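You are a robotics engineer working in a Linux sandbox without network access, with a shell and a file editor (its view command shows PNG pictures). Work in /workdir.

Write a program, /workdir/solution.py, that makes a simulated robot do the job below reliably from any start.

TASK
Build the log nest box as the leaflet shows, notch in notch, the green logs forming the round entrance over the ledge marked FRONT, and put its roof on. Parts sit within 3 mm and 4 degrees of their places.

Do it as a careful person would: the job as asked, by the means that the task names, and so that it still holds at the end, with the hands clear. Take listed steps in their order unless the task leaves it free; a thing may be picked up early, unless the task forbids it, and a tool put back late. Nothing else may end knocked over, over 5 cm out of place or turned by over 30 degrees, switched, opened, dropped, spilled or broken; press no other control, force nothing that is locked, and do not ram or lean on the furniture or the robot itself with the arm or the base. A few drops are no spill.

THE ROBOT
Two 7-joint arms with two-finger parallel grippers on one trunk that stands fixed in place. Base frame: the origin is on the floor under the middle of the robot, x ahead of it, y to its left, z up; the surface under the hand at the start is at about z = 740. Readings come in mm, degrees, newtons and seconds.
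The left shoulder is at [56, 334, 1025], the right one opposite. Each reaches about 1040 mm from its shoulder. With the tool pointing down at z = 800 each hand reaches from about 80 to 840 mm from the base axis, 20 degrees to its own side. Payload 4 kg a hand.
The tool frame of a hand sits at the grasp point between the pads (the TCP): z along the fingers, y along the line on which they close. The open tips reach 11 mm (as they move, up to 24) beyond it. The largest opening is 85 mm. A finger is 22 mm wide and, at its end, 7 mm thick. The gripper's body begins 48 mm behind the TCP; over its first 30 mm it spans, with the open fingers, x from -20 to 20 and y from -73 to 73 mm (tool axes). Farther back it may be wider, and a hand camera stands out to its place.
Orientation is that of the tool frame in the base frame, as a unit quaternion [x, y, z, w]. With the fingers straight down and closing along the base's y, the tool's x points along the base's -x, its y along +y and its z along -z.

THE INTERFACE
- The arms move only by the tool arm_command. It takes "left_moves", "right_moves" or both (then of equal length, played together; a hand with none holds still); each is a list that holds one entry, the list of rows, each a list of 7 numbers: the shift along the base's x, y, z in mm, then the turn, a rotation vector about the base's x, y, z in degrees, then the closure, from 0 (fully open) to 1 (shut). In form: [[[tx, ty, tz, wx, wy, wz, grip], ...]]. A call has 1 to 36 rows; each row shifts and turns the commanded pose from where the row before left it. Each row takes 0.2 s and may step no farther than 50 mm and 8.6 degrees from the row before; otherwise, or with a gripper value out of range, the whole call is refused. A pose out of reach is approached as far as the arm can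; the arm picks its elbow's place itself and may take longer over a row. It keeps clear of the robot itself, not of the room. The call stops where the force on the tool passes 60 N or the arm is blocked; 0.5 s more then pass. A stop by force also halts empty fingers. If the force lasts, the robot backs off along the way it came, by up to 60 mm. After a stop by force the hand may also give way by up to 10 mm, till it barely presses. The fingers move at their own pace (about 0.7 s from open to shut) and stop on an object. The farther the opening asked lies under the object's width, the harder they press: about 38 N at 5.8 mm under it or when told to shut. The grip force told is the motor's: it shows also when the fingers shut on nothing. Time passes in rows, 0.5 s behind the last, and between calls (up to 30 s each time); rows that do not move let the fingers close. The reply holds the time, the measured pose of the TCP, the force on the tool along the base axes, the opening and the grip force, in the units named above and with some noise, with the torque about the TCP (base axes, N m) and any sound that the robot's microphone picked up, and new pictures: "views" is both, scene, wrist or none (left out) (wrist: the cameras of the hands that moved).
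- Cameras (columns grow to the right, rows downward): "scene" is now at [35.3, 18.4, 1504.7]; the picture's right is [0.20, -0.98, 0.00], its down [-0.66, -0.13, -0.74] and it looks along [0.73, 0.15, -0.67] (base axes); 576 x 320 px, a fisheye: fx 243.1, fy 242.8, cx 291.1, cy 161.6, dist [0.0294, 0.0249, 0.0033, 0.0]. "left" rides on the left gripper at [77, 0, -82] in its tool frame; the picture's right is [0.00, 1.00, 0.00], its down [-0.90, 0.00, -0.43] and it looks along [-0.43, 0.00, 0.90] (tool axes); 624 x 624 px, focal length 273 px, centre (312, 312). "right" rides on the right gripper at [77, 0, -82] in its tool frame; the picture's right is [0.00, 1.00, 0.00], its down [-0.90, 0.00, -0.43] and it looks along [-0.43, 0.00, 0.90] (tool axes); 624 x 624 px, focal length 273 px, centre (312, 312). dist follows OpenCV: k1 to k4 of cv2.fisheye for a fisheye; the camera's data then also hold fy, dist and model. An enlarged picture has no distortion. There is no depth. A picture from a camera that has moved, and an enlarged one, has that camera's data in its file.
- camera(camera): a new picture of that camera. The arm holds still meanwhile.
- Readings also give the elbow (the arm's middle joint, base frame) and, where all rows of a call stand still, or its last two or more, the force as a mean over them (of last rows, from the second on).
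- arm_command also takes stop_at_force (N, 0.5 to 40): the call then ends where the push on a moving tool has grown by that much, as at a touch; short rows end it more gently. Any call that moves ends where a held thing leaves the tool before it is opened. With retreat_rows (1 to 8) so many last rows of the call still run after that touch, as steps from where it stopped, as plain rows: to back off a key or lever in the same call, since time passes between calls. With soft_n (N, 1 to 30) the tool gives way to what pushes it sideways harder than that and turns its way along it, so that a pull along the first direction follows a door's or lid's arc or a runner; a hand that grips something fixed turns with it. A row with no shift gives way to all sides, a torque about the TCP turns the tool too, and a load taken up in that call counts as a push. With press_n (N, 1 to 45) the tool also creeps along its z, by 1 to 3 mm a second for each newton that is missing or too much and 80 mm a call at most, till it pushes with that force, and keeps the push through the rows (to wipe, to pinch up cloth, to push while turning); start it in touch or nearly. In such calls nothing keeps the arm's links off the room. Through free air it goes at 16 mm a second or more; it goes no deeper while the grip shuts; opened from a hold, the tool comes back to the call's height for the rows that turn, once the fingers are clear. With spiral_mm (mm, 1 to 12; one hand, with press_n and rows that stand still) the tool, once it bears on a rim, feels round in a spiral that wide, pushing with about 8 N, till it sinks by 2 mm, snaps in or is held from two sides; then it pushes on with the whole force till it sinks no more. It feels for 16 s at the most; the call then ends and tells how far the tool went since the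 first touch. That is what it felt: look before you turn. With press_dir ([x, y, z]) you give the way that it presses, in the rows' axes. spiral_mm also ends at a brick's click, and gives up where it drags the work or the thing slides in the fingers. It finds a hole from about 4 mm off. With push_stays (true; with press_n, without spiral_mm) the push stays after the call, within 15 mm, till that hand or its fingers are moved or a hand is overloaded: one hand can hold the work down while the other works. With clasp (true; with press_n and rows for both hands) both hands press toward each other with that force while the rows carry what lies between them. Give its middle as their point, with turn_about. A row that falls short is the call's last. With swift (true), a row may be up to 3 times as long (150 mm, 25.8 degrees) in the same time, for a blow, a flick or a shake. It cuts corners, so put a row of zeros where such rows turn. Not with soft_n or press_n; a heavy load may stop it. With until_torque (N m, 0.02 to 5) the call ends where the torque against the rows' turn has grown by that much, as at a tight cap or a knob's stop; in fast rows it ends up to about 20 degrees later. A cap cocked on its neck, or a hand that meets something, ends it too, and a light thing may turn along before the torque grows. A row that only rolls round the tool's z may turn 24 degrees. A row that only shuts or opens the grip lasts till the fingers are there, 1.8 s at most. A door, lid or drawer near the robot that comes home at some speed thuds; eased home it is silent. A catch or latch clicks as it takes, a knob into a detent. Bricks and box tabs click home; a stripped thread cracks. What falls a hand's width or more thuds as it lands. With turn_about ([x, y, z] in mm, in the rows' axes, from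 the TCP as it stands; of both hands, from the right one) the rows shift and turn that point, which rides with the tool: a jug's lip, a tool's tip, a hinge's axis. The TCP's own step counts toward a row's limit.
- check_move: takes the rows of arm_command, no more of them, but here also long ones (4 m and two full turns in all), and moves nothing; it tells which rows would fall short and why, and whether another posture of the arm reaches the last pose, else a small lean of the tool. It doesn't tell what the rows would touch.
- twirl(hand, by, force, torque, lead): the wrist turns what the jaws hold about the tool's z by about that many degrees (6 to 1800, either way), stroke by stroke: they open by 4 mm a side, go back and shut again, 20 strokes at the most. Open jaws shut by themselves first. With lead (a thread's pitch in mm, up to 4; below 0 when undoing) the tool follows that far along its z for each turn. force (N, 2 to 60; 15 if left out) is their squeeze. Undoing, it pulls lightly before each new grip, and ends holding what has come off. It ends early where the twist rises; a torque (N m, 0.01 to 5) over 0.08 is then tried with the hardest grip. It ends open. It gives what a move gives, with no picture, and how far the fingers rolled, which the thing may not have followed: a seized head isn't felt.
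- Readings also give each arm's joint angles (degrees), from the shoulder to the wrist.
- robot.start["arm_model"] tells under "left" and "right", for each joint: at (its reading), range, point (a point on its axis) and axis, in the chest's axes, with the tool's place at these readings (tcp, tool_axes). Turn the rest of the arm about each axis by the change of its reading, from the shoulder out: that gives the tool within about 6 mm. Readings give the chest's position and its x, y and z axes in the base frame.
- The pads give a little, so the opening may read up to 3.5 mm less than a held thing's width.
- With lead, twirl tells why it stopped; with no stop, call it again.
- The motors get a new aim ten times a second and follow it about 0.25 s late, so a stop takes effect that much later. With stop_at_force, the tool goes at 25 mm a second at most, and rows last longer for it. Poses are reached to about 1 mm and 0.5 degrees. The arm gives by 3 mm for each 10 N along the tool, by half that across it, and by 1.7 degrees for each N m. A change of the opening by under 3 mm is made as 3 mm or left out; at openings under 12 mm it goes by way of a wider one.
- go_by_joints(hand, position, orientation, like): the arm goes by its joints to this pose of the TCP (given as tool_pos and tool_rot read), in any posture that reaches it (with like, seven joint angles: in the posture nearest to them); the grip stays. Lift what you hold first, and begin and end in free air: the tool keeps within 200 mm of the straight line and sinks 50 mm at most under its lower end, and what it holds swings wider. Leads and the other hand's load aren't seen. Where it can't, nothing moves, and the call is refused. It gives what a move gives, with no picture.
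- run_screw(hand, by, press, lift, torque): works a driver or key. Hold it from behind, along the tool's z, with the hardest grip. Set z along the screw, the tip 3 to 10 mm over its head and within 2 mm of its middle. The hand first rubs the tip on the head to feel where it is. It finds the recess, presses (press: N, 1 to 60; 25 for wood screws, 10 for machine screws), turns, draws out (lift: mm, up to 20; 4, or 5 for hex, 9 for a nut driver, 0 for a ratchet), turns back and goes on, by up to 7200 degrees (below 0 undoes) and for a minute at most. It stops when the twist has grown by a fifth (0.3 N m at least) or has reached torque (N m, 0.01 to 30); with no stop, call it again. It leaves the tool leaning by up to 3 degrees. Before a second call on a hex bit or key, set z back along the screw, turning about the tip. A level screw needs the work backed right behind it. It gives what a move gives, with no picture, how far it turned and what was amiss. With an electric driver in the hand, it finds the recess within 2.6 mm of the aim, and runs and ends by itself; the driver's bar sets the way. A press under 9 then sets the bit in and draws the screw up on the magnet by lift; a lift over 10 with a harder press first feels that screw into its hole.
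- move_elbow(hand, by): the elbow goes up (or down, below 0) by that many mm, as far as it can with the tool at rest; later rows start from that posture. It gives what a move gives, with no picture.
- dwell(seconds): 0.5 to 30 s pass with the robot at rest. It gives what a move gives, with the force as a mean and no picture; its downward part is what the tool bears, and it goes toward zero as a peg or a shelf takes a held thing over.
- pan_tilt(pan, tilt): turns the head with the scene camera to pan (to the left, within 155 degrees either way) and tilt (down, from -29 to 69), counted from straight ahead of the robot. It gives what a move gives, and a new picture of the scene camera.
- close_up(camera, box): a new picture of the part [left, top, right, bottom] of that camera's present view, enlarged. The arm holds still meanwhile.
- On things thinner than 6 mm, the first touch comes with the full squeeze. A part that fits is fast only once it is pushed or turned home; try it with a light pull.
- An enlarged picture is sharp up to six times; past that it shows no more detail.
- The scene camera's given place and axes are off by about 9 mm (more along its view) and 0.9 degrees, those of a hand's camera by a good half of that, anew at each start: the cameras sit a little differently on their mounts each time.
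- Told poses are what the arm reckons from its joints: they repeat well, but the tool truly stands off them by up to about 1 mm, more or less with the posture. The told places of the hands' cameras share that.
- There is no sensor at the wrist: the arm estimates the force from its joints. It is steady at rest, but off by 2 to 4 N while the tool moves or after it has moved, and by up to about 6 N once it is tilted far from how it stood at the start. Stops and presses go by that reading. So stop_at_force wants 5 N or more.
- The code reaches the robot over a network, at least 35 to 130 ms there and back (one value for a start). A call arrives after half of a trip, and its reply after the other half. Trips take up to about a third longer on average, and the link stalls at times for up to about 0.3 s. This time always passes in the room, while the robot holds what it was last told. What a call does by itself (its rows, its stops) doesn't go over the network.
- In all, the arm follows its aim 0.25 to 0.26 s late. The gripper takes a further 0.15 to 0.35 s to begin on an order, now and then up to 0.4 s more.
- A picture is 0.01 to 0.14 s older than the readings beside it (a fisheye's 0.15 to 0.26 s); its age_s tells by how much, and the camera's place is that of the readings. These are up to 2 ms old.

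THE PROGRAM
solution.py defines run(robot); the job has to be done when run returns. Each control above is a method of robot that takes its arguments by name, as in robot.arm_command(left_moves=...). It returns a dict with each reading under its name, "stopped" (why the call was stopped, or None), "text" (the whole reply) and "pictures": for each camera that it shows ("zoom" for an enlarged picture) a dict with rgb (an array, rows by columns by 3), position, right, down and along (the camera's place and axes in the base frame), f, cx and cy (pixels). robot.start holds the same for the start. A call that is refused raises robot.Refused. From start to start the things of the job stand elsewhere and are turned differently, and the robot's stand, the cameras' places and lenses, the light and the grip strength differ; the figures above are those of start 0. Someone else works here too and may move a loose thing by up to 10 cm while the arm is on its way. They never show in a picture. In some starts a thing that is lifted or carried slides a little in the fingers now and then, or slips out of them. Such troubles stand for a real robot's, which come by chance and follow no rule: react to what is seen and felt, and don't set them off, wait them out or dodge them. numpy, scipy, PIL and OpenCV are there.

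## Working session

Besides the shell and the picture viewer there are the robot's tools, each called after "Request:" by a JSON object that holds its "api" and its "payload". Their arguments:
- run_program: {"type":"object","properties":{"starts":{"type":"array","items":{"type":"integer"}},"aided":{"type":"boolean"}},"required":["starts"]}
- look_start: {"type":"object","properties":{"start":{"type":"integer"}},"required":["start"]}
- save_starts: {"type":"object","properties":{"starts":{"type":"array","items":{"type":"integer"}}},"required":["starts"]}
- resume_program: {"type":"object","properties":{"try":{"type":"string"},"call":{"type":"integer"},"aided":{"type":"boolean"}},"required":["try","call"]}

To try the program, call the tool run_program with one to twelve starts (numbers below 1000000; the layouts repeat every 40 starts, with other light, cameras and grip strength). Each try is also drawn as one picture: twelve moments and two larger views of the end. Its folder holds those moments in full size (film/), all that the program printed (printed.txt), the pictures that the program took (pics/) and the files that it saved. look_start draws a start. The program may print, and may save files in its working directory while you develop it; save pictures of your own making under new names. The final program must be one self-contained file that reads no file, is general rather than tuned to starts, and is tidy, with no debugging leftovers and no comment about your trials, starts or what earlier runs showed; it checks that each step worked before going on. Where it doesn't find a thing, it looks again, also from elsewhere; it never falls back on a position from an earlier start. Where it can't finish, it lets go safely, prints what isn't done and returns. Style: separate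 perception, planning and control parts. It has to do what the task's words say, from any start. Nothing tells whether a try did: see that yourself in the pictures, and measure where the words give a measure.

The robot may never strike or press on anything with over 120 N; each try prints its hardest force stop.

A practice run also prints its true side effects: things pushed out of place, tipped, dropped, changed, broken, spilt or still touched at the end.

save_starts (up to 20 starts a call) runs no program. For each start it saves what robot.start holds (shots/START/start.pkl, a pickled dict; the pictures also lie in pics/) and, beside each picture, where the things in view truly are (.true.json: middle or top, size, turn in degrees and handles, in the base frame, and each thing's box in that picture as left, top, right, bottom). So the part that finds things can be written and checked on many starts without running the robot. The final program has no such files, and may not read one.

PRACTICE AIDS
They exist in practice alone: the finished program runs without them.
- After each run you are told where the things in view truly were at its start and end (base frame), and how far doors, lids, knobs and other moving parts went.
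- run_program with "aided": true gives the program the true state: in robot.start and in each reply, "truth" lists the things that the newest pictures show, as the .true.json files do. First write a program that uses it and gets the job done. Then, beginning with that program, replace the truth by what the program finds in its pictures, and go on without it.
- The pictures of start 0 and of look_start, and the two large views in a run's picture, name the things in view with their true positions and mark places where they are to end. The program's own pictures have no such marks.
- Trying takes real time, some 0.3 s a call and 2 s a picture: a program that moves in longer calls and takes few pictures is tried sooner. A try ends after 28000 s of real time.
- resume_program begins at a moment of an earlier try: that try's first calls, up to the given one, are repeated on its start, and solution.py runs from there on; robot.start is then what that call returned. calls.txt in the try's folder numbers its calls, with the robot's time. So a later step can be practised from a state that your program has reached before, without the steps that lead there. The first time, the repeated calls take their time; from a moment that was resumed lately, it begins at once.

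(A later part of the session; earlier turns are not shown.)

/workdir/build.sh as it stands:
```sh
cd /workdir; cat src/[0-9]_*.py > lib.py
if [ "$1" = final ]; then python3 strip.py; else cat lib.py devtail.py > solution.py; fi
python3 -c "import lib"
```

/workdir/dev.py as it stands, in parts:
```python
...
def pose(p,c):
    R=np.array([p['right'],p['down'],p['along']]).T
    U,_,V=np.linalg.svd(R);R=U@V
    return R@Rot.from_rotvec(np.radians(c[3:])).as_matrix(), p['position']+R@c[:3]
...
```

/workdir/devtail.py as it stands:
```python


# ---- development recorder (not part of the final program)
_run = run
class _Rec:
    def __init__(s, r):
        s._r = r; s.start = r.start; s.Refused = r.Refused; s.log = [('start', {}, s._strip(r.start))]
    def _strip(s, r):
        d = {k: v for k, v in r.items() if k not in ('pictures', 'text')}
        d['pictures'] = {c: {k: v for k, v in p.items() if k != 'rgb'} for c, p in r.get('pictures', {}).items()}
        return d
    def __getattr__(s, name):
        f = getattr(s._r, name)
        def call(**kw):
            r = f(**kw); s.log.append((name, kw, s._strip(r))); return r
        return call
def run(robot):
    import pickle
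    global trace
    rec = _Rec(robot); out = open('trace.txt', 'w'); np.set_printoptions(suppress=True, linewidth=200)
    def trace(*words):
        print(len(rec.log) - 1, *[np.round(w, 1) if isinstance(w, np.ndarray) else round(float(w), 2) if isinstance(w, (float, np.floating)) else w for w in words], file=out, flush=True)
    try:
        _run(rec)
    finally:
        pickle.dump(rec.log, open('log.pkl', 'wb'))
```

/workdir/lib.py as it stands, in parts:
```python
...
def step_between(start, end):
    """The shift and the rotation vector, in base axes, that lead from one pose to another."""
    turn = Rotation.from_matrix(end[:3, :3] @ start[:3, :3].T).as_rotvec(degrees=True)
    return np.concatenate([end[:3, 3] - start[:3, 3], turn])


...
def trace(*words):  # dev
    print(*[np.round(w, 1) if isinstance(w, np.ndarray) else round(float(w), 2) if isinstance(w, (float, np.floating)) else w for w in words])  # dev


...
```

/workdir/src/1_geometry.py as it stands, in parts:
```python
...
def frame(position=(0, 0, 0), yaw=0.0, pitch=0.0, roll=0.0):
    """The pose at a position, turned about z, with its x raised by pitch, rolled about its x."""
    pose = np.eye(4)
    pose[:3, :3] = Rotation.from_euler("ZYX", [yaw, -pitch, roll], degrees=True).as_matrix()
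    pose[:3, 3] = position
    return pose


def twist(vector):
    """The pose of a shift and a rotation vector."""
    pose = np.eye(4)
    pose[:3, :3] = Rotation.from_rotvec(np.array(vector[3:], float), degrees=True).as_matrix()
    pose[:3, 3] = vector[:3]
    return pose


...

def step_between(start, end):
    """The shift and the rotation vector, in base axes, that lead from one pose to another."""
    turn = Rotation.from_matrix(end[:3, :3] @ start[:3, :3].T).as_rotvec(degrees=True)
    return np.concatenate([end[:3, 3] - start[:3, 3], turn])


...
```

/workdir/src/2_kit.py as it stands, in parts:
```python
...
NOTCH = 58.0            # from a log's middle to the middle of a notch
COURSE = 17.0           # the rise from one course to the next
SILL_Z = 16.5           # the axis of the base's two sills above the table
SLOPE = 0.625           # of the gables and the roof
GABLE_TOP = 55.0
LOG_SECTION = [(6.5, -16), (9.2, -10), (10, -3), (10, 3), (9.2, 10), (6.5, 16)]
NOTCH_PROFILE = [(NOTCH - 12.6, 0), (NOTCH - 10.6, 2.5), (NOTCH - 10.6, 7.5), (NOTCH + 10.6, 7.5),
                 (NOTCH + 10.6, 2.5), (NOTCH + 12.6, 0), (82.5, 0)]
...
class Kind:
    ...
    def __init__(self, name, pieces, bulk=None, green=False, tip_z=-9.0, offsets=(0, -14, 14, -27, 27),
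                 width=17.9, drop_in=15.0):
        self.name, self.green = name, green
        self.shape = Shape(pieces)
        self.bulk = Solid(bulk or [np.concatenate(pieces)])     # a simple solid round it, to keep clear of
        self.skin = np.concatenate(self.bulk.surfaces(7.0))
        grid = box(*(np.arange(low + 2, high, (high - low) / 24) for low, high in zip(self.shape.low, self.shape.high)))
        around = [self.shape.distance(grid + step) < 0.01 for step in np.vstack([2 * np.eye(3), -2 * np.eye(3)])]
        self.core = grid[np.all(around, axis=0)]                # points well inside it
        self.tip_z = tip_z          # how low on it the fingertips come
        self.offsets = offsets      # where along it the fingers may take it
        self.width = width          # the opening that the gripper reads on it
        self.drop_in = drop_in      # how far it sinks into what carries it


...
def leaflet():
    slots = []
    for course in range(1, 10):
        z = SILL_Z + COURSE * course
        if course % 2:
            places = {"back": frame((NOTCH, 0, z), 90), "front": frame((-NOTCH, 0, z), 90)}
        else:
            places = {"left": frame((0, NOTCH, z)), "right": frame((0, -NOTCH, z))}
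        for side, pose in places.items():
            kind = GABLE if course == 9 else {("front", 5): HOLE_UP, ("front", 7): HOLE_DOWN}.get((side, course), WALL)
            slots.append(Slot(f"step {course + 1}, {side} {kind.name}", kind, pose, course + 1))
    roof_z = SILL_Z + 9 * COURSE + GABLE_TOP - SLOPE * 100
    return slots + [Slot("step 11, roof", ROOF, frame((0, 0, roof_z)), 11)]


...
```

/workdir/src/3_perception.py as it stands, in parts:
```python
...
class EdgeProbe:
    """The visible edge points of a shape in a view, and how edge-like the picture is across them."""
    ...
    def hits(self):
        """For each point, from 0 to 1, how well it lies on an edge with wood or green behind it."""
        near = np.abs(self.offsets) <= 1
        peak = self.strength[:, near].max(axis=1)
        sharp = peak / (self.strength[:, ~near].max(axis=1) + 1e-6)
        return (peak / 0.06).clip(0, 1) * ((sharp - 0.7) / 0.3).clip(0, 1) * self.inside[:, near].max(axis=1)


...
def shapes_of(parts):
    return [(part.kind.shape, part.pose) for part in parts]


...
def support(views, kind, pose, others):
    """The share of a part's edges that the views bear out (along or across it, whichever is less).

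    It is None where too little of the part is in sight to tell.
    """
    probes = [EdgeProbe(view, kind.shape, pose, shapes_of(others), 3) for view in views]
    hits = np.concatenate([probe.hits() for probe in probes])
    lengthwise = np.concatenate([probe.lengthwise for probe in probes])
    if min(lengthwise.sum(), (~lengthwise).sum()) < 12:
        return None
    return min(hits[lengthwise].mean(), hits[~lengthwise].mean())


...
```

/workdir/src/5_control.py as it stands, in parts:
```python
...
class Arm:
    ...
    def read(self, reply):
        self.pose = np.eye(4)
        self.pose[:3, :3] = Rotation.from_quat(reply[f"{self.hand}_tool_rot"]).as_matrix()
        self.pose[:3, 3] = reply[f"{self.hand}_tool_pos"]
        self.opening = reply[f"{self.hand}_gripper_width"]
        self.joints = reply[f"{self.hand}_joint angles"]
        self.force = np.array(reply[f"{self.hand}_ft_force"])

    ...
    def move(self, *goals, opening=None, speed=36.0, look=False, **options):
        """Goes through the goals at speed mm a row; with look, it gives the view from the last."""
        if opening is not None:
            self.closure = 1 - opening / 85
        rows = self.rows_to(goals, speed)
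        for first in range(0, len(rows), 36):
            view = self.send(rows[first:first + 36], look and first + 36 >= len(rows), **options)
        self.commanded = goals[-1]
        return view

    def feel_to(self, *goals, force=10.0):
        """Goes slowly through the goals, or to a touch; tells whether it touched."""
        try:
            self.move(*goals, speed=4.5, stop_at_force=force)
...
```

```bash
cd /workdir; cat runs/008_start44/printed.txt; ls runs/008_start44; cat runs/008_start44/trace.txt | cut -c1-170 | awk 'NR<=40 || NR>118'
```

```text
calls.txt
film
film.png
log.pkl
pics
printed.txt
solution.py
trace.txt
12 left [-2.2  1.5  5.5 -0.3 -0.2 -0. ] [665.4 100.  738.9] -0.02
23 right [ 2.  -1.1 -1.   0.   0.   0.2] [665.4  99.6 739.7] -0.13
23 found missing {}
23 step 2, back wall log left [734.3 249.4] [ 10.4  20.  180. ] 36.0
25   look 0.67 [-0.2  0.5 -0.2]
26   look 0.47 [-0.4  0.1  0. ]
28   grip False 19.9 [ 0.4  0.1  0.8 -0.1  0.1  0.2] [-1.4  2.7  2.1]
30   hover [-0.8 -1.   0.6 -0.4  0.   0.1] in hand [-0.7 -0.3  0.5 -0.2  0.3 -0.3] 0.88 [ 10.  64.  -1.  44. -20.  70.  87.]
31   set False [-0.   1.1 -1.1  0.1 -0.4 -0.1] [-0.8  0.9  4. ]
33   check [ 0.  -0.9 -1.7  0.5  1.1 -0.1] 0.92
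33 step 2, front wall log left [547.7 259. ] [ -5.5  -0.  180. ] 36.0
34   look 0.85 [-0.6  0.2  0. ]
35   look 0.67 [-0.4  0.3 -0. ]
37   grip False 19.9 [ 0.5 -1.   1.7 -0.3  0.1  0.2] [1.8 0.7 0.8]
39   hover [-0.2 -0.9  1.2 -0.1 -0.   0.2] in hand [-0.1  0.9  1.7 -0.2  0.3 -0.1] 0.68 [26. 51.  8. 70. -7. 59. 73.]
40   set False [-0.3  0.4 -1.2 -0.1  0.   0.1] [-3.3  3.5  5.1]
42   check [-0.3 -1.1 -1.2  0.5  1.2  0. ] 0.88
42 step 3, left wall log left [734.  312.1] [  0.1  10.  180. ] 36.0
43   look 0.71 [-0.2  0.4  0.1]
44   look 0.76 [-0.6 -0.2 -0. ]
46   grip False 19.9 [-0.  -0.4  2.3 -0.3 -0.1  0. ] [-1.1  0.7  0.6]
48   hover [-0.2 -0.1  1.7  0.1  0.2  0.1] in hand [-0.2  0.3  0.2  0.3  0.1 -0.1] 0.89 [ 32.  50.  30.  76. -26.  50.   1.]
49   set False [ 0.5  0.5 -1.9 -0.1 -0.1 -0.1] [2.3 0.  4.6]
51   check [ 0.7  0.5 -1.9 -0.1 -1.2 -0.1] 0.87
51 step 3, right wall log left [714.3 365. ] [ -2.  10. 180.] 36.0
52   look 0.9 [ 0.3  0.3 -0. ]
53   look 0.65 [-1.1 -0.1  0. ]
55   grip False 19.9 [ 0.2 -0.   2.4  0.1 -0.   0.1] [1.3 1.2 0.8]
57   hover [-0.6 -0.5  2.3 -0.1 -0.2  0.5] in hand [ 0.2 -0.6  0.3 -0.  -0.2 -0.1] 0.7 [ 41.  56.  31.  63. -26.  58. -11.]
58   set False [ 0.5  0.8 -1.8 -0.2  0.1  0.1] [ 0.6 -0.4  4.2]
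60   check [ 1.   0.1 -2.1 -0.1 -1.3 -0.1] 0.91
60 step 4, back wall log left [744.2 416.3] [  5.  20. 180.] 36.0
61   look 0.77 [-0.4  0.4 -0.1]
62   look 0.64 [-0.6  0.2 -0. ]
64   grip False 19.9 [-0.3 -0.5  2.5 -0.3 -0.1  0.2] [0.6 2.4 3. ]
66   hover [-0.8  0.2  2.4  0.  -0.1  0.3] in hand [-0.2  0.3  0.7 -0.4  0.3 -0.2] 0.8 [  8.  63.  -6.  42. -15.  72.  84.]
67   set False [-0.3  0.3 -2.5  0.   0.1 -0.3] [0.1 3.2 4.5]
69   check [-0.4 -0.5 -2.9  0.6  1.3 -0.5] 0.87
69 step 4, front wall log left [523.2 317.1] [ -2.3  -0.  180. ] 36.0
70   look 0.76 [-0.8 -0.2  0.2]
175   look 0.99 [-0.3  1.1  0.1]
176   look 0.94 [-0.2  0.1  0. ]
178   grip False 19.9 [-3.6 -0.2  3.6 -0.1  0.   0.3] [1.6 2.6 2.8]
180   hover [-4.  -0.8  3.5 -0.1 -0.1 -0.2] in hand [ 0.4  0.  -2.3 -0.  -0.4  0. ] 0.79 [ -8.  62. -38.  40.  -5.  77.  81.]
181   set False [-0.3  0.6 -6.8 -0.2  0.2  0.2] [0.4 1.3 0.4]
183   check [ 0.7 -0.9 -4.5 -0.3 -0.6 -0.1] 0.94
183 step 10, front gable right [ 682.3 -367.3] [-61.7  20.  180. ] 36.0
185   look 0.99 [ 0.6 -0.8  0. ]
186   look 0.76 [-0.3 -0.1 -0. ]
188   grip False 19.9 [ 1.3 -1.1 -1.6  0.  -0.  -0.1] [ 0.2  1.9 -0.5]
190   hover [ 1.4  1.9 -1.4  0.  -0.2  0.4] in hand [ 1.2  0.8  0.8 -0.3  0.1  0.4] 0.96 [ 13.  61. -66.  43.  41.  80.  38.]
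191   set False [ 0.  -2.5  0.7  0.1  0.4 -0.2] [-0.9  1.8  0.8]
193   check [-2.3 -0.7 -5.1  0.  -1.9 -0. ] 0.69
193 step 11, roof right [ 759.2 -151. ] [ 16.2  30.  180. ] 36.0
194   look 0.98 [ 0.4 -1.2 -0. ]
195   look 0.96 [ 0.1 -0.   0.1]
197   grip False 22.1 [ 2.3 -0.2 -0.5 -0.3 -0.2  0.1] [ 1.2  2.3 -0.3]
199   hover [ 1.8 -0.9 -0.7  0.1  0.1 -0. ] in hand [-0.3 -0.  -0.3  0.2 -0.3 -0.1] 0.92 [ 36.  50. -31.  35.  47.  80. -53.]
200   set False [2.3 0.7 1.  0.1 0.  0. ] [ 0.3  1.2 -3.6]
202   check [ 0.6 -1.1 -5.6  0.3  0.4  0.4] 0.92
```

View /workdir/runs/008_start44/film.png

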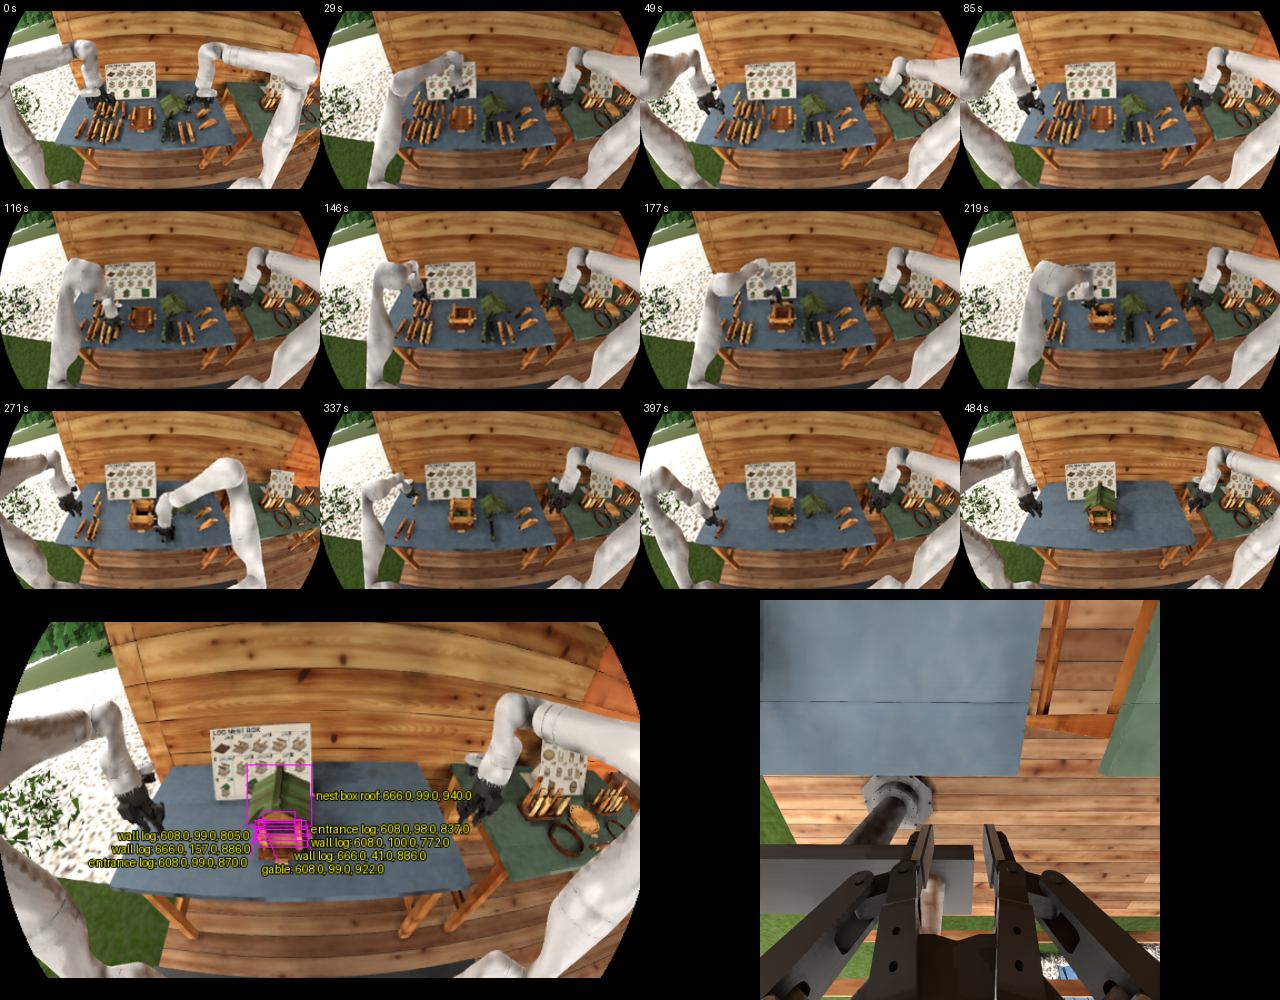

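```bash
cd /workdir
cat > t9.py <<'E'
from dev import *; import lib as S, sys
L=pickle.load(open(sys.argv[1]+'/log.pkl','rb'))
def P(r,h):
    T=np.eye(4);T[:3,:3]=Rot.from_quat(r[h+'_tool_rot']).as_matrix();T[:3,3]=r[h+'_tool_pos'];return T
C={h:P(L[0][2],h) for h in ('left','right')};prev={h:np.zeros(6) for h in C};t0=0
for i,(n,kw,r) in enumerate(L[1:],1):
    if n!='arm_command': continue
    h='left' if 'left_moves' in kw else 'right';rows=np.array(kw[h+'_moves'][0])
    for w in rows:
        C[h][:3,3]+=w[:3];C[h][:3,:3]=Rot.from_rotvec(w[3:6],degrees=True).as_matrix()@C[h][:3,:3]
    e=S.step_between(C[h],P(r,h))
    if int(sys.argv[2])<=i<int(sys.argv[3]): print(i,h[0],len(rows),'%.1f'%(r['time_s']-t0),e.round(1),(e-prev[h])[:3].round(1),'F' if 'stop_at_force' in kw else '',r['stopped'] or '')
    prev[h]=e;t0=r['time_s']
E
python3 t9.py runs/008_start44 23 62; sed -n 28,33p runs/008_start44/calls.txt | cut -c1-300
```

```text
23 r 7 2.0 [ 0.2 -0.6  0.7  0.2  0.  -0.3] [-0.2  0.2 -0.4]  
24 r 22 13.7 [ 0.8 -1.5  0.4  0.2  0.1  0.2] [ 0.6 -0.9 -0.3]  
25 l 13 3.2 [ 0.7  0.1 -1.7  0.  -0.1  0.1] [ 0.3 -0.6 -0.1]  
26 l 4 1.5 [ 0.7 -0.2 -1.3 -0.1 -0.1  0.1] [ 0.  -0.3  0.4]  
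27 l 10 2.6 [ 0.6  0.1 -1.8 -0.  -0.1 -0.2] [-0.1  0.4 -0.5] F 
28 l 1 1.4 [ 0.7  0.  -0.6 -0.  -0.1 -0.2] [ 0.1 -0.1  1.2]  
29 l 3 1.2 [ 0.3  0.1 -1.3 -0.  -0.1 -0.2] [-0.4  0.1 -0.7]  
30 l 17 4.1 [ 1.   0.5 -0.8 -0.   0.3 -0.2] [0.7 0.4 0.5]  
31 l 9 2.5 [ 1.1  0.1  0.4 -0.4 -0.1 -0.1] [ 0.1 -0.4  1.2] F 
32 l 1 1.2 [ 1.1  0.  -1.9  0.1 -0.  -0.1] [ 0.  -0.1 -2.3]  
33 l 5 1.5 [ 0.8  0.  -0.9  0.1 -0.1 -0. ] [-0.3  0.   1. ]  
34 l 17 4.5 [ 0.7  0.9 -1.5 -0.3 -0.1 -0.1] [-0.1  0.8 -0.6]  
35 l 4 1.5 [ 0.1  1.1 -1.6 -0.3 -0.1 -0.2] [-0.6  0.2 -0. ]  
36 l 10 2.6 [ 0.6  1.  -1.7 -0.3 -0.1 -0.2] [ 0.5 -0.1 -0.1] F 
37 l 1 1.2 [ 0.6  1.  -1.7 -0.3 -0.1 -0.2] [0. 0. 0.]  
38 l 3 1.2 [ 0.4  0.9 -2.  -0.3 -0.1 -0.2] [-0.2 -0.1 -0.3]  
39 l 14 3.5 [ 0.9  0.2 -1.2  0.   0.1 -0.2] [ 0.5 -0.7  0.8]  
40 l 9 2.5 [0.4 0.3 0.3 0.  0.1 0.1] [-0.5  0.1  1.5] F 
41 l 1 1.6 [0.3 0.3 0.3 0.  0.1 0.1] [-0.1  0.   0. ]  
42 l 5 1.6 [ 0.7  0.6 -1.6 -0.  -0.   0.1] [ 0.4  0.3 -1.9]  
43 l 17 4.4 [ 0.6  1.  -2.  -0.2  0.1 -0.3] [-0.1  0.4 -0.4]  
44 l 4 1.4 [ 0.4  1.3 -1.7 -0.2  0.1 -0.4] [-0.2  0.3  0.3]  
45 l 10 2.7 [ 0.4  0.4 -2.2 -0.2  0.1 -0. ] [-0.  -0.9 -0.5] F 
46 l 1 1.3 [ 0.4  0.4 -2.2 -0.2  0.1 -0. ] [0. 0. 0.]  
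47 l 3 1.3 [ 0.6  0.3 -2.4 -0.2  0.1 -0. ] [ 0.2 -0.1 -0.2]  
48 l 8 2.3 [ 0.1  0.1 -1.7  0.1 -0.2 -0.1] [-0.5 -0.3  0.7]  
49 l 9 2.4 [ 0.5  0.6 -0.4 -0.1 -0.1 -0.1] [0.4 0.5 1.3] F 
50 l 1 1.6 [ 0.3  0.7 -0.5  0.  -0.1 -0.1] [-0.2  0.1 -0.1]  
51 l 5 1.6 [ 0.8  1.2 -2.   0.  -0.2 -0.1] [ 0.5  0.5 -1.5]  
52 l 9 2.8 [ 0.4  1.  -2.4  0.1  0.  -0. ] [-0.4 -0.2 -0.4]  
53 l 4 1.5 [ 0.5  0.2 -3.   0.2  0.  -0. ] [ 0.1 -0.8 -0.6]  
54 l 10 2.6 [ 0.7  0.  -2.1  0.1  0.  -0.1] [ 0.2 -0.2  0.9] F 
55 l 1 1.2 [ 0.6  0.  -2.3  0.1  0.  -0.1] [-0.1  0.  -0.2]  
56 l 3 1.2 [ 0.4  0.2 -2.2  0.1  0.  -0.1] [-0.2  0.2  0.1]  
57 l 13 3.3 [-0.2  0.5 -2.4 -0.   0.2 -0.5] [-0.6  0.2 -0.2]  
58 l 9 2.5 [ 0.5  0.9 -0.3 -0.2  0.1  0.1] [0.7 0.4 2.1] F 
59 l 1 1.4 [ 0.6  0.9 -2.5 -0.1  0.1  0.1] [ 0.1  0.  -2.2]  
60 l 5 1.5 [ 0.5  0.6 -2.4 -0.2 -0.   0.1] [-0.1 -0.3  0.1]  
61 l 14 4.0 [ 0.5  0.4 -2.5 -0.2  0.2 -0.5] [ 0.  -0.2 -0.1]  
28 94.0 s arm_command
29 95.2 s arm_command
30 99.3 s arm_command
31 101.8 s arm_command
32 103.0 s arm_command
33 104.5 s arm_command
```

```bash
cd /workdir; python3 - <<'E'
s=open('src/2_kit.py').read()
s=s.replace("COURSE = 17.0  ","COURSE = 16.25 ").replace("SILL_Z = 16.5","SILL_Z = 16.2").replace("GABLE_TOP = 55.0","GABLE_TOP = 55.5")
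s=s.replace("(NOTCH - 10.6, 7.5), (NOTCH + 10.6, 7.5)","(NOTCH - 10.6, 7.9), (NOTCH + 10.6, 7.9)")
s=s.replace("roof_z = SILL_Z + 9 * COURSE + GABLE_TOP - SLOPE * 100","roof_z = SILL_Z + 9 * COURSE + GABLE_TOP - SLOPE * 100 + 0.5")
s=s.replace("drop_in=15.0","drop_in=16.0")
open('src/2_kit.py','w').write(s)
s=open('src/5_control.py').read()
s=s.replace('''        self.commanded = goals[-1]
        return view
''','''        self.commanded = goals[-1]
        if "stop_at_force" not in options:
            drift = step_between(self.commanded, self.pose)
            self.commanded = shifted(self.commanded, 0.6 * drift)
        return view
''')
open('src/5_control.py','w').write(s)
s=open('src/1_geometry.py').read()
s=s.replace('''def step_between(start, end):''','''def shifted(pose, step):
    """The pose after a shift and a turn about its origin, both in base axes."""
    return frame(pose[:3, 3]) @ twist(step) @ frame(-pose[:3, 3]) @ pose


def step_between(start, end):''')
open('src/1_geometry.py','w').write(s)
s=open('src/3_perception.py').read()
s=s.replace('''        near = np.abs(self.offsets) <= 1
''','''        near = np.abs(self.offsets) <= self.offsets[-1] / 3 + 0.01
''')
s=s.replace('''    probes = [EdgeProbe(view, kind.shape, pose, shapes_of(others), 3) for view in views]
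''','''    def radius(view):
        return 4.5 if np.linalg.norm(view.camera[:3, 3] - pose[:3, 3]) < 190 else 3

    probes = [EdgeProbe(view, kind.shape, pose, shapes_of(others), radius(view)) for view in views]
''')
open('src/3_perception.py','w').write(s)
E
sh build.sh
```

```text
(no output)
```

Request:
{"api": "run_program", "payload": {"starts": [0,41,42,43,45,46,47,48]}}

```text
start 0: the program ran to its end; ended at 196 s after 77 calls; force stops 0; side effects: nest log1b is still touched; picture: runs/009_start0/film.png
truly, at the start (base frame, mm): wall log middle [528.0, 248.0, 756.0], turned 4.0 degrees; wall log middle [531.0, 306.0, 756.0], turned -1.0 degrees; wall log middle [518.0, 360.0, 756.0], turned -10.0 degrees; wall log middle [516.0, 424.0, 756.0], turned 0.0 degrees; wall log middle [541.0, 468.0, 756.0], turned -3.0 degrees; wall log middle [515.0, 550.0, 756.0], turned 1.0 degrees; wall log middle [719.0, 229.0, 756.0], turned 11.0 degrees; wall log middle [716.0, 310.0, 756.0], turned 3.0 degrees; entrance log middle [556.0, -48.0, 756.0], turned -12.0 degrees; wall log middle [747.0, 368.0, 756.0], turned -2.0 degrees; wall log middle [711.0, 414.0, 756.0], turned 3.0 degrees; wall log middle [729.0, 465.0, 756.0], turned -2.0 degrees; entrance log middle [544.0, -110.0, 756.0], turned 0.0 degrees; wall log middle [777.0, 514.0, 756.0], turned 7.0 degrees; wall log middle [570.0, -156.0, 756.0], turned -7.0 degrees; wall log middle [573.0, -206.0, 756.0], turned -2.0 degrees
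truly, at the end (base frame, mm): wall log middle [608.0, 99.0, 772.0], turned 90.0 degrees; wall log middle [661.0, 42.0, 803.0], turned 0.0 degrees; wall log middle [518.0, 360.0, 756.0], turned -10.0 degrees; wall log middle [724.0, 99.0, 772.0], turned -90.0 degrees; wall log middle [667.0, 157.0, 789.0], turned 0.0 degrees; entrance log middle [556.0, -48.0, 756.0], turned -12.0 degrees; wall log middle [747.0, 368.0, 756.0], turned -2.0 degrees; wall log middle [711.0, 414.0, 756.0], turned 3.0 degrees; entrance log middle [544.0, -110.0, 756.0], turned 0.0 degrees; wall log middle [570.0, -156.0, 756.0], turned -7.0 degrees; wall log middle [573.0, -206.0, 756.0], turned -2.0 degrees; gable middle [665.0, -421.0, 776.0], turned 131.0 degrees; gable middle [541.0, -261.0, 776.0], turned 2.0 degrees; nest box roof middle [789.0, -219.0, 784.0], turned -87.0 degrees; nest box floor middle [652.0, 99.0, 756.0], turned -90.0 degrees; nest box leaflet middle [981.0, 158.0, 873.0], turned -92.0 degrees
Not finished: a part doesn't go in

start 41: the program ran to its end; ended at 153 s after 54 calls; force stops 0; side effects: nest log1a is still touched; picture: runs/009_start41/film.png
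truly, at the start (base frame, mm): wall log middle [529.0, 204.0, 756.0], turned 8.0 degrees; wall log middle [547.0, 260.0, 756.0], turned -1.0 degrees; wall log middle [531.0, 300.0, 756.0], turned -1.0 degrees; wall log middle [531.0, 349.0, 756.0], turned -171.0 degrees; wall log middle [543.0, 418.0, 756.0], turned 3.0 degrees; wall log middle [533.0, 490.0, 756.0], turned 14.0 degrees; wall log middle [717.0, 192.0, 756.0], turned -8.0 degrees; wall log middle [765.0, 268.0, 756.0], turned -1.0 degrees; entrance log middle [554.0, -70.0, 756.0], turned 7.0 degrees; wall log middle [725.0, 310.0, 756.0], turned 2.0 degrees; wall log middle [815.0, 373.0, 756.0], turned -1.0 degrees; wall log middle [729.0, 424.0, 756.0], turned -2.0 degrees; entrance log middle [535.0, -172.0, 756.0], turned -3.0 degrees; wall log middle [723.0, 504.0, 756.0], turned -22.0 degrees; wall log middle [527.0, -223.0, 756.0], turned -1.0 degrees; wall log middle [535.0, -261.0, 756.0], turned 0.0 degrees
truly, at the end (base frame, mm): wall log middle [607.0, 46.0, 786.0], turned 91.0 degrees; wall log middle [547.0, 260.0, 756.0], turned -1.0 degrees; wall log middle [531.0, 300.0, 756.0], turned -1.0 degrees; wall log middle [531.0, 349.0, 756.0], turned -171.0 degrees; wall log middle [543.0, 418.0, 756.0], turned 3.0 degrees; wall log middle [533.0, 490.0, 756.0], turned 14.0 degrees; wall log middle [723.0, 51.0, 772.0], turned -90.0 degrees; wall log middle [765.0, 268.0, 756.0], turned -1.0 degrees; entrance log middle [554.0, -70.0, 756.0], turned 7.0 degrees; wall log middle [725.0, 310.0, 756.0], turned 2.0 degrees; wall log middle [815.0, 373.0, 756.0], turned -1.0 degrees; wall log middle [729.0, 424.0, 756.0], turned -2.0 degrees; entrance log middle [535.0, -172.0, 756.0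], turned -3.0 degrees; wall log middle [723.0, 504.0, 756.0], turned -22.0 degrees; wall log middle [527.0, -223.0, 756.0], turned -1.0 degrees; wall log middle [535.0, -261.0, 756.0], turned 0.0 degrees
Not finished: a part doesn't go in

start 42: the program ran to its end; ended at 521 s after 218 calls; force stops 0; side effects: none; picture: runs/009_start42/film.png
truly, at the start (base frame, mm): wall log middle [563.0, 194.0, 756.0], turned 0.0 degrees; wall log middle [586.0, 257.0, 756.0], turned -2.0 degrees; wall log middle [593.0, 313.0, 756.0], turned -1.0 degrees; wall log middle [591.0, 373.0, 756.0], turned 0.0 degrees; wall log middle [573.0, 422.0, 756.0], turned -5.0 degrees; wall log middle [593.0, 517.0, 756.0], turned 5.0 degrees; wall log middle [857.0, 192.0, 756.0], turned 0.0 degrees; wall log middle [797.0, 249.0, 756.0], turned 1.0 degrees; entrance log middle [561.0, -68.0, 756.0], turned -5.0 degrees; wall log middle [780.0, 299.0, 756.0], turned -8.0 degrees; wall log middle [780.0, 361.0, 756.0], turned -1.0 degrees; wall log middle [826.0, 411.0, 756.0], turned -7.0 degrees; entrance log middle [564.0, -156.0, 756.0], turned 6.0 degrees; wall log middle [792.0, 490.0, 756.0], turned -10.0 degrees; wall log middle [580.0, -217.0, 756.0], turned -4.0 degrees; wall log middle [579.0, -277.0, 756.0], turned 4.0 degrees
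truly, at the end (base frame, mm): wall log middle [658.0, 50.0, 772.0], turned -90.0 degrees; wall log middle [715.0, 109.0, 789.0], turned 0.0 degrees; wall log middle [658.0, 50.0, 805.0], turned -90.0 degrees; wall log middle [716.0, 108.0, 821.0], turned 0.0 degrees; wall log middle [716.0, 109.0, 854.0], turned 0.0 degrees; wall log middle [715.0, 108.0, 886.0], turned 0.0 degrees; entrance log middle [658.0, 51.0, 837.0], turned 90.0 degrees; wall log middle [716.0, -8.0, 789.0], turned 0.0 degrees; wall log middle [716.0, -7.0, 821.0], turned 0.0 degrees; wall log middle [716.0, -7.0, 854.0], turned 0.0 degrees; entrance log middle [657.0, 50.0, 870.0], turned -90.0 degrees; wall log middle [715.0, -8.0, 886.0], turned 0.0 degrees; gable middle [773.0, 50.0, 922.0], turned -90.0 degrees; gable middle [657.0, 50.0, 922.0], turned 90.0 degrees; nest box roof middle [716.0, 50.0, 940.0], turned -90.0 degrees

start 43: the program ran to its end; ended at 379 s after 157 calls; force stops 0; side effects: nest log5a is still touched; picture: runs/009_start43/film.png
truly, at the start (base frame, mm): wall log middle [589.0, 153.0, 756.0], turned 1.0 degrees; wall log middle [584.0, 202.0, 756.0], turned -2.0 degrees; wall log middle [579.0, 270.0, 756.0], turned 1.0 degrees; wall log middle [585.0, 311.0, 756.0], turned 0.0 degrees; wall log middle [582.0, 366.0, 756.0], turned 1.0 degrees; wall log middle [560.0, 425.0, 756.0], turned -7.0 degrees; wall log middle [770.0, 143.0, 756.0], turned -15.0 degrees; wall log middle [780.0, 207.0, 756.0], turned -1.0 degrees; entrance log middle [641.0, -151.0, 756.0], turned -2.0 degrees; wall log middle [786.0, 257.0, 756.0], turned -3.0 degrees; wall log middle [782.0, 309.0, 756.0], turned 1.0 degrees; wall log middle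 [772.0, 363.0, 756.0], turned 3.0 degrees; entrance log middle [590.0, -211.0, 756.0], turned -12.0 degrees; wall log middle [819.0, 438.0, 756.0], turned -9.0 degrees; wall log middle [575.0, -266.0, 756.0], turned 0.0 degrees; wall log middle [586.0, -318.0, 756.0], turned 11.0 degrees
truly, at the end (base frame, mm): wall log middle [657.0, 0.0, 772.0], turned -90.0 degrees; wall log middle [773.0, -1.0, 772.0], turned 90.0 degrees; wall log middle [773.0, 0.0, 838.0], turned 90.0 degrees; wall log middle [585.0, 311.0, 756.0], turned 0.0 degrees; wall log middle [716.0, 57.0, 822.0], turned 0.0 degrees; wall log middle [560.0, 425.0, 756.0], turned -7.0 degrees; wall log middle [758.0, 115.0, 750.0], turned -13.0 degrees; wall log middle [716.0, 58.0, 789.0], turned 0.0 degrees; entrance log middle [658.0, -11.0, 852.0], turned 90.0 degrees; wall log middle [716.0, -59.0, 789.0], turned 0.0 degrees; wall log middle [658.0, -1.0, 805.0], turned -90.0 degrees; wall log middle [772.0, 363.0, 756.0], turned 3.0 degrees; entrance log middle [590.0, -211.0, 756.0], turned -12.0 degrees; wall log middle [819.0, 438.0, 756.0], turned -9.0 degrees; wall log middle [774.0, 0.0, 805.0], turned -90.0 degrees; wall log middle [716.0, -59.0, 822.0], turned 1.0 degrees
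Not finished: a part doesn't go in

start 45: the program ran to its end; ended at 569 s after 226 calls; force stops 0; side effects: none; picture: runs/009_start45/film.png
truly, at the start (base frame, mm): wall log middle [593.0, 118.0, 756.0], turned 0.0 degrees; wall log middle [585.0, 172.0, 756.0], turned 0.0 degrees; wall log middle [585.0, 209.0, 756.0], turned -1.0 degrees; wall log middle [560.0, 259.0, 756.0], turned 6.0 degrees; wall log middle [586.0, 308.0, 756.0], turned -3.0 degrees; wall log middle [595.0, 357.0, 756.0], turned 0.0 degrees; wall log middle [695.0, 69.0, 756.0], turned 5.0 degrees; wall log middle [787.0, 150.0, 756.0], turned 2.0 degrees; entrance log middle [602.0, -185.0, 756.0], turned -14.0 degrees; wall log middle [794.0, 206.0, 756.0], turned -2.0 degrees; wall log middle [841.0, 267.0, 756.0], turned -2.0 degrees; wall log middle [788.0, 322.0, 756.0], turned 3.0 degrees; entrance log middle [585.0, -257.0, 756.0], turned -1.0 degrees; wall log middle [815.0, 382.0, 756.0], turned -9.0 degrees; wall log middle [564.0, -301.0, 756.0], turned -5.0 degrees; wall log middle [576.0, -374.0, 756.0], turned 1.0 degrees
truly, at the end (base frame, mm): wall log middle [585.0, 172.0, 756.0], turned 0.0 degrees; wall log middle [774.0, -51.0, 805.0], turned 90.0 degrees; wall log middle [658.0, -50.0, 772.0], turned -90.0 degrees; wall log middle [658.0, -50.0, 805.0], turned -90.0 degrees; wall log middle [774.0, -51.0, 772.0], turned 90.0 degrees; wall log middle [773.0, -51.0, 838.0], turned 89.0 degrees; entrance log middle [657.0, -51.0, 838.0], turned -91.0 degrees; wall log middle [716.0, 7.0, 789.0], turned 0.0 degrees; wall log middle [717.0, 7.0, 821.0], turned 0.0 degrees; wall log middle [716.0, 7.0, 854.0], turned 0.0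 degrees; entrance log middle [585.0, -257.0, 756.0], turned -1.0 degrees; wall log middle [714.0, -109.0, 854.0], turned 0.0 degrees; wall log middle [576.0, -374.0, 756.0], turned 1.0 degrees; gable middle [559.0, -429.0, 776.0], turned 2.0 degrees; gable middle [566.0, -546.0, 776.0], turned -112.0 degrees; nest box roof middle [795.0, -370.0, 784.0], turned -92.0 degrees
Not finished: no part within reach

start 46: the program ran to its end; ended at 301 s after 119 calls; force stops 0; side effects: nest log2a is still touched; picture: runs/009_start46/film.png
truly, at the start (base frame, mm): wall log middle [540.0, 131.0, 756.0], turned 4.0 degrees; wall log middle [516.0, 212.0, 756.0], turned 4.0 degrees; wall log middle [535.0, 259.0, 756.0], turned -1.0 degrees; wall log middle [522.0, 303.0, 756.0], turned 5.0 degrees; wall log middle [512.0, 367.0, 756.0], turned -5.0 degrees; wall log middle [547.0, 466.0, 756.0], turned -1.0 degrees; wall log middle [750.0, 120.0, 756.0], turned 2.0 degrees; wall log middle [704.0, 194.0, 756.0], turned 4.0 degrees; entrance log middle [554.0, -116.0, 756.0], turned -1.0 degrees; wall log middle [733.0, 257.0, 756.0], turned 9.0 degrees; wall log middle [713.0, 318.0, 756.0], turned -1.0 degrees; wall log middle [746.0, 370.0, 756.0], turned 1.0 degrees; entrance log middle [524.0, -204.0, 756.0], turned 1.0 degrees; wall log middle [831.0, 435.0, 756.0], turned 10.0 degrees; wall log middle [514.0, -258.0, 756.0], turned -2.0 degrees; wall log middle [535.0, -311.0, 756.0], turned 0.0 degrees
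truly, at the end (base frame, mm): wall log middle [607.0, 0.0, 772.0], turned -90.0 degrees; wall log middle [666.0, -57.0, 789.0], turned 0.0 degrees; wall log middle [725.0, -4.0, 852.0], turned 90.0 degrees; wall log middle [522.0, 303.0, 756.0], turned 5.0 degrees; wall log middle [512.0, 367.0, 756.0], turned -5.0 degrees; wall log middle [547.0, 466.0, 756.0], turned -1.0 degrees; wall log middle [723.0, 0.0, 772.0], turned 90.0 degrees; wall log middle [665.0, 59.0, 789.0], turned 0.0 degrees; entrance log middle [554.0, -116.0, 756.0], turned -1.0 degrees; wall log middle [608.0, 1.0, 805.0], turned -90.0 degrees; wall log middle [667.0, 59.0, 822.0], turned 1.0 degrees; wall log middle [667.0, -57.0, 822.0], turned 0.0 degrees; entrance log middle [524.0, -204.0, 756.0], turned 1.0 degrees; wall log middle [831.0, 435.0, 756.0], turned 10.0 degrees; wall log middle [724.0, 2.0, 805.0], turned -90.0 degrees; wall log middle [535.0, -311.0, 756.0], turned 0.0 degrees
Not finished: a part doesn't go in

start 47: the program ran to its end; ended at 270 s after 111 calls; force stops 0; side effects: nest log7b is still touched; picture: runs/009_start47/film.png
truly, at the start (base frame, mm): wall log middle [574.0, 54.0, 756.0], turned -5.0 degrees; wall log middle [576.0, 122.0, 756.0], turned 0.0 degrees; wall log middle [581.0, 171.0, 756.0], turned -2.0 degrees; wall log middle [599.0, 225.0, 756.0], turned 0.0 degrees; wall log middle [585.0, 263.0, 756.0], turned -1.0 degrees; wall log middle [662.0, 366.0, 756.0], turned 5.0 degrees; wall log middle [790.0, 35.0, 756.0], turned 3.0 degrees; wall log middle [770.0, 100.0, 756.0], turned 5.0 degrees; entrance log middle [695.0, -225.0, 756.0], turned 5.0 degrees; wall log middle [779.0, 173.0, 756.0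], turned 1.0 degrees; wall log middle [791.0, 222.0, 756.0], turned -1.0 degrees; wall log middle [780.0, 263.0, 756.0], turned 1.0 degrees; entrance log middle [595.0, -281.0, 756.0], turned -6.0 degrees; wall log middle [729.0, 318.0, 756.0], turned 4.0 degrees; wall log middle [596.0, -360.0, 756.0], turned 10.0 degrees; wall log middle [585.0, -411.0, 756.0], turned 0.0 degrees
truly, at the end (base frame, mm): wall log middle [715.0, -158.0, 789.0], turned 0.0 degrees; wall log middle [576.0, 122.0, 756.0], turned 0.0 degrees; wall log middle [774.0, -100.0, 805.0], turned 90.0 degrees; wall log middle [599.0, 225.0, 756.0], turned 0.0 degrees; wall log middle [585.0, 263.0, 756.0], turned -1.0 degrees; wall log middle [716.0, -42.0, 789.0], turned 0.0 degrees; wall log middle [773.0, -100.0, 772.0], turned 90.0 degrees; wall log middle [658.0, -100.0, 772.0], turned -90.0 degrees; entrance log middle [566.0, 20.0, 756.0], turned 30.0 degrees; wall log middle [658.0, -100.0, 805.0], turned -90.0 degrees; wall log middle [791.0, 222.0, 756.0], turned -1.0 degrees; wall log middle [780.0, 263.0, 756.0], turned 1.0 degrees; entrance log middle [595.0, -281.0, 756.0], turned -6.0 degrees; wall log middle [710.0, -42.0, 836.0], turned 0.0 degrees; wall log middle [596.0, -360.0, 756.0], turned 10.0 degrees; wall log middle [585.0, -411.0, 756.0], turned 0.0 degrees
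Not finished: a part doesn't go in

start 48: the program ran to its end; ended at 365 s after 154 calls; force stops 0; side effects: nest log3b is still touched; picture: runs/009_start48/film.png
truly, at the start (base frame, mm): wall log middle [542.0, 125.0, 756.0], turned 5.0 degrees; wall log middle [539.0, 194.0, 756.0], turned -16.0 degrees; wall log middle [524.0, 267.0, 756.0], turned 0.0 degrees; wall log middle [517.0, 320.0, 756.0], turned -4.0 degrees; wall log middle [518.0, 378.0, 756.0], turned -1.0 degrees; wall log middle [545.0, 443.0, 756.0], turned 16.0 degrees; wall log middle [724.0, 124.0, 756.0], turned 5.0 degrees; wall log middle [721.0, 195.0, 756.0], turned -11.0 degrees; entrance log middle [520.0, -139.0, 756.0], turned 6.0 degrees; wall log middle [714.0, 268.0, 756.0], turned 1.0 degrees; wall log middle [724.0, 314.0, 756.0], turned -4.0 degrees; wall log middle [713.0, 358.0, 756.0], turned -2.0 degrees; entrance log middle [525.0, -213.0, 756.0], turned 10.0 degrees; wall log middle [748.0, 420.0, 756.0], turned -3.0 degrees; wall log middle [508.0, -270.0, 756.0], turned -1.0 degrees; wall log middle [535.0, -311.0, 756.0], turned 0.0 degrees
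truly, at the end (base frame, mm): wall log middle [608.0, -1.0, 772.0], turned -90.0 degrees; wall log middle [724.0, 0.0, 805.0], turned 90.0 degrees; wall log middle [724.0, 0.0, 838.0], turned 90.0 degrees; wall log middle [608.0, 0.0, 805.0], turned -90.0 degrees; wall log middle [666.0, 59.0, 822.0], turned 0.0 degrees; wall log middle [660.0, 58.0, 867.0], turned 0.0 degrees; wall log middle [724.0, -1.0, 772.0], turned 90.0 degrees; wall log middle [666.0, 58.0, 789.0], turned 0.0 degrees; entrance log middle [608.0, 0.0, 838.0], turned 90.0 degrees; wall log middle [666.0, -58.0, 789.0], turned 0.0 degrees; wall log middle [666.0, -57.0, 822.0], turned 0.0 degrees; wall log middle [713.0, 358.0, 756.0], turned -2.0 degrees; entrance log middle [525.0, -213.0, 756.0], turned 10.0 degrees; wall log middle [748.0, 420.0, 756.0], turned -3.0 degrees; wall log middle [508.0, -270.0, 756.0], turned -1.0 degrees; wall log middle [535.0, -311.0, 756.0], turned 0.0 degrees
Not finished: a part doesn't go in
```

```bash
cd /workdir; for s in 0 41 43 46 47 48; do echo == $s; grep -v -E "  (look|check)" runs/009_start$s/trace.txt | tail -10 | head -5 | cut -c1-150; done; echo; grep -E "DROP|gone|found|relay" runs/009_*/trace.txt | cut -c10-200
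```

```text
== 0
57 step 3, right wall log left [531.8 305.9] [ -1.4  -0.  180. ] 36.0
61   grip False 20.0 [ 0.   0.1 -0.1  0.   0.1 -0.1] [-0.7  0.7 -0.3]
63   hover [-0.4 -0.2 -0.3  0.2 -0.2  0.2] in hand [-0.5 -0.1  3.7  0.3  1.1  0.1] 0.74 [ 27.  61.   5.  45.  -4.  75. -23.]
64   set False [ 0.9 -0.4  3.7 -0.1  0.6 -0.2] [-1.3  0.1  7.9]
66   set False [ 1.6 -0.2  3.5  0.   0.4 -0.2] [-4.2  2.4  7.1]
== 41
33 step 2, front wall log right [529.9 205.1] [  7.8  10.  180. ] 36.0
38   grip False 20.0 [ 0.2 -0.3 -0.4  0.1  0.1 -0.3] [-0.2  0.8 -0.3]
40   hover [-0.7 -0.2 -0.5  0.   0.1  0.3] in hand [-1.9 -0.4  3.6 -0.1 -0.2  0.1] 0.72 [ 12.  66. -51.  57.  41.  67.  38.]
41   set True [-0.3 -0.2  8.4 -0.1  0.1 -0.1] [-1.1 -0.9 -3.5]
43   set True [ 3.5 -0.8 11.3 -0.2 -0.   0. ] [ 1.1  0.4 -0.1]
== 43
137 step 6, front green log, hole up right [ 641.7 -150.3] [ -2.1  10.  180. ] 36.0
141   grip False 20.0 [ 0.5 -0.1 -0.8 -0.  -0.   0.1] [-0.5 -0.4  0.9]
143   hover [ 0.7 -0.3  0.  -0.2 -0.  -0. ] in hand [ 4.  -0.1  6.7 -0.1 -5.9  0.8] 0.4 [ 11.  69. -66.  41.  52.  83.  43.]
144   set True [ 0.8 -0.5 19.5 -0.3 -0.5  0.1] [-1.  -0.3  1.4]
146   set True [ 3.5  0.5 17.3 -0.1 -0.5 -0.2] [-0.4  1.   1.9]
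== 46
98 step 6, back wall log right [534.9 258.6] [ -0.8  30.  180. ] 36.0
103   grip False 19.9 [ 0.1  0.3 -0.4 -0.2  0.   0.2] [-3.3 -1.4 -2.5]
105   hover [-0.2  0.1  0.5  0.3  0.2 -0.1] in hand [-1.6 -0.8  3.4  0.2  1.3 -0.1] 0.84 [ -0.  77. -78.  36.  48.  77.  57.]
106   set False [-0.1 -0.2  3.9 -0.1  0.4  0.1] [-1.  -0.7  4.1]
108   set True [ 2.  -0.6  4.1  0.   0.1  0.1] [ 0.1 -2.2 -0.5]
== 47
91 step 5, left wall log left [729.  317.8] [  3.7  20.  180. ] 36.0
95   grip False 20.0 [ 0.4 -0.2  0.3 -0.3  0.  -0. ] [-0.7  0.  -0.8]
97   hover [-0.6  0.8  0.2  0.1 -0.  -0.3] in hand [ 0.2  0.8 -1.2 -0.4 -0.8  0.2] 0.85 [ 39.  58.  14.  49.  -1.  57. -33.]
98   set True [ 0.8 -0.   5.   0.   0.   0.2] [-0.6  0.3 -1.2]
100   set True [ 2.   0.   4.9 -0.1  0.  -0.2] [-0.3  0.2 -0.8]
== 48
133 step 7, left wall log left [545.  442.2] [ 15.8   0.  180. ] 36.0
138   grip False 20.0 [-0.6  0.2 -0.7  0.3  0.3 -0.1] [-0.7  0.9  0.8]
140   hover [-0.4  0.4 -0.5  0.  -0.3  0.1] in hand [-0.6  0.4  3.2 -0.1  1.7  0. ] 0.78 [ 34.  58.  30.  42. -25.  84. -14.]
141   set False [ 0.4 -0.2  3.5 -0.2  0.  -0. ] [-1.4  1.1  7.3]
143   set False [ 2.9  0.2  3.3 -0.2  0.  -0.2] [-2.   1.3  7.4]

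start0/trace.txt:23 found missing {}
start41/trace.txt:23 found missing {}
start42/trace.txt:23 found missing {}
start42/trace.txt:58 found wall log [864. 232.] 1; missing {}
start42/trace.txt:82 DROPPED at [623.7 185.4 845.3]
start42/trace.txt:88 found wall log [612. 236.] -28; missing {}
start43/trace.txt:23 found missing {}
start43/trace.txt:39 DROPPED at [741.  111.3 834.5]
start43/trace.txt:45 found missing {'wall log': 1}
start43/trace.txt:51 found missing {'wall log': 1}
start43/trace.txt:57 found missing {'wall log': 1}
start43/trace.txt:63 found wall log [ 453. -555.] 90; missing {}
start45/trace.txt:23 found missing {'roof': 1}
start45/trace.txt:29 found missing {'roof': 1}
start45/trace.txt:35 found missing {'roof': 1}
start45/trace.txt:41 found missing {'roof': 1}
start45/trace.txt:47 found missing {'roof': 1}
start45/trace.txt:129 DROPPED at [762.8 121.3 840. ]
start45/trace.txt:136 found wall log [775. 149.] 3; missing {'roof': 1}
start45/trace.txt:142 found missing {'roof': 1}
start45/trace.txt:148 found missing {'roof': 1}
start45/trace.txt:154 found missing {'roof': 1}
start45/trace.txt:160 DROPPED at [754.5  89.6 860.4]
start45/trace.txt:167 found wall log [764. 124.] 10; missing {'roof': 1}
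start45/trace.txt:173 found missing {'roof': 1}
start45/trace.txt:179 found missing {'roof': 1}
start45/trace.txt:185 found missing {'roof': 1}
start46/trace.txt:23 found missing {}
start47/trace.txt:23 found missing {}
start47/trace.txt:61 relay right [ 694.2 -223.5] [  5.  10. 180.] 36.0
start48/trace.txt:23 found missing {}
start48/trace.txt:39 DROPPED at [556.1  95.8 819.1]
start48/trace.txt:45 found wall log [542. 122.] 3; missing {}
```

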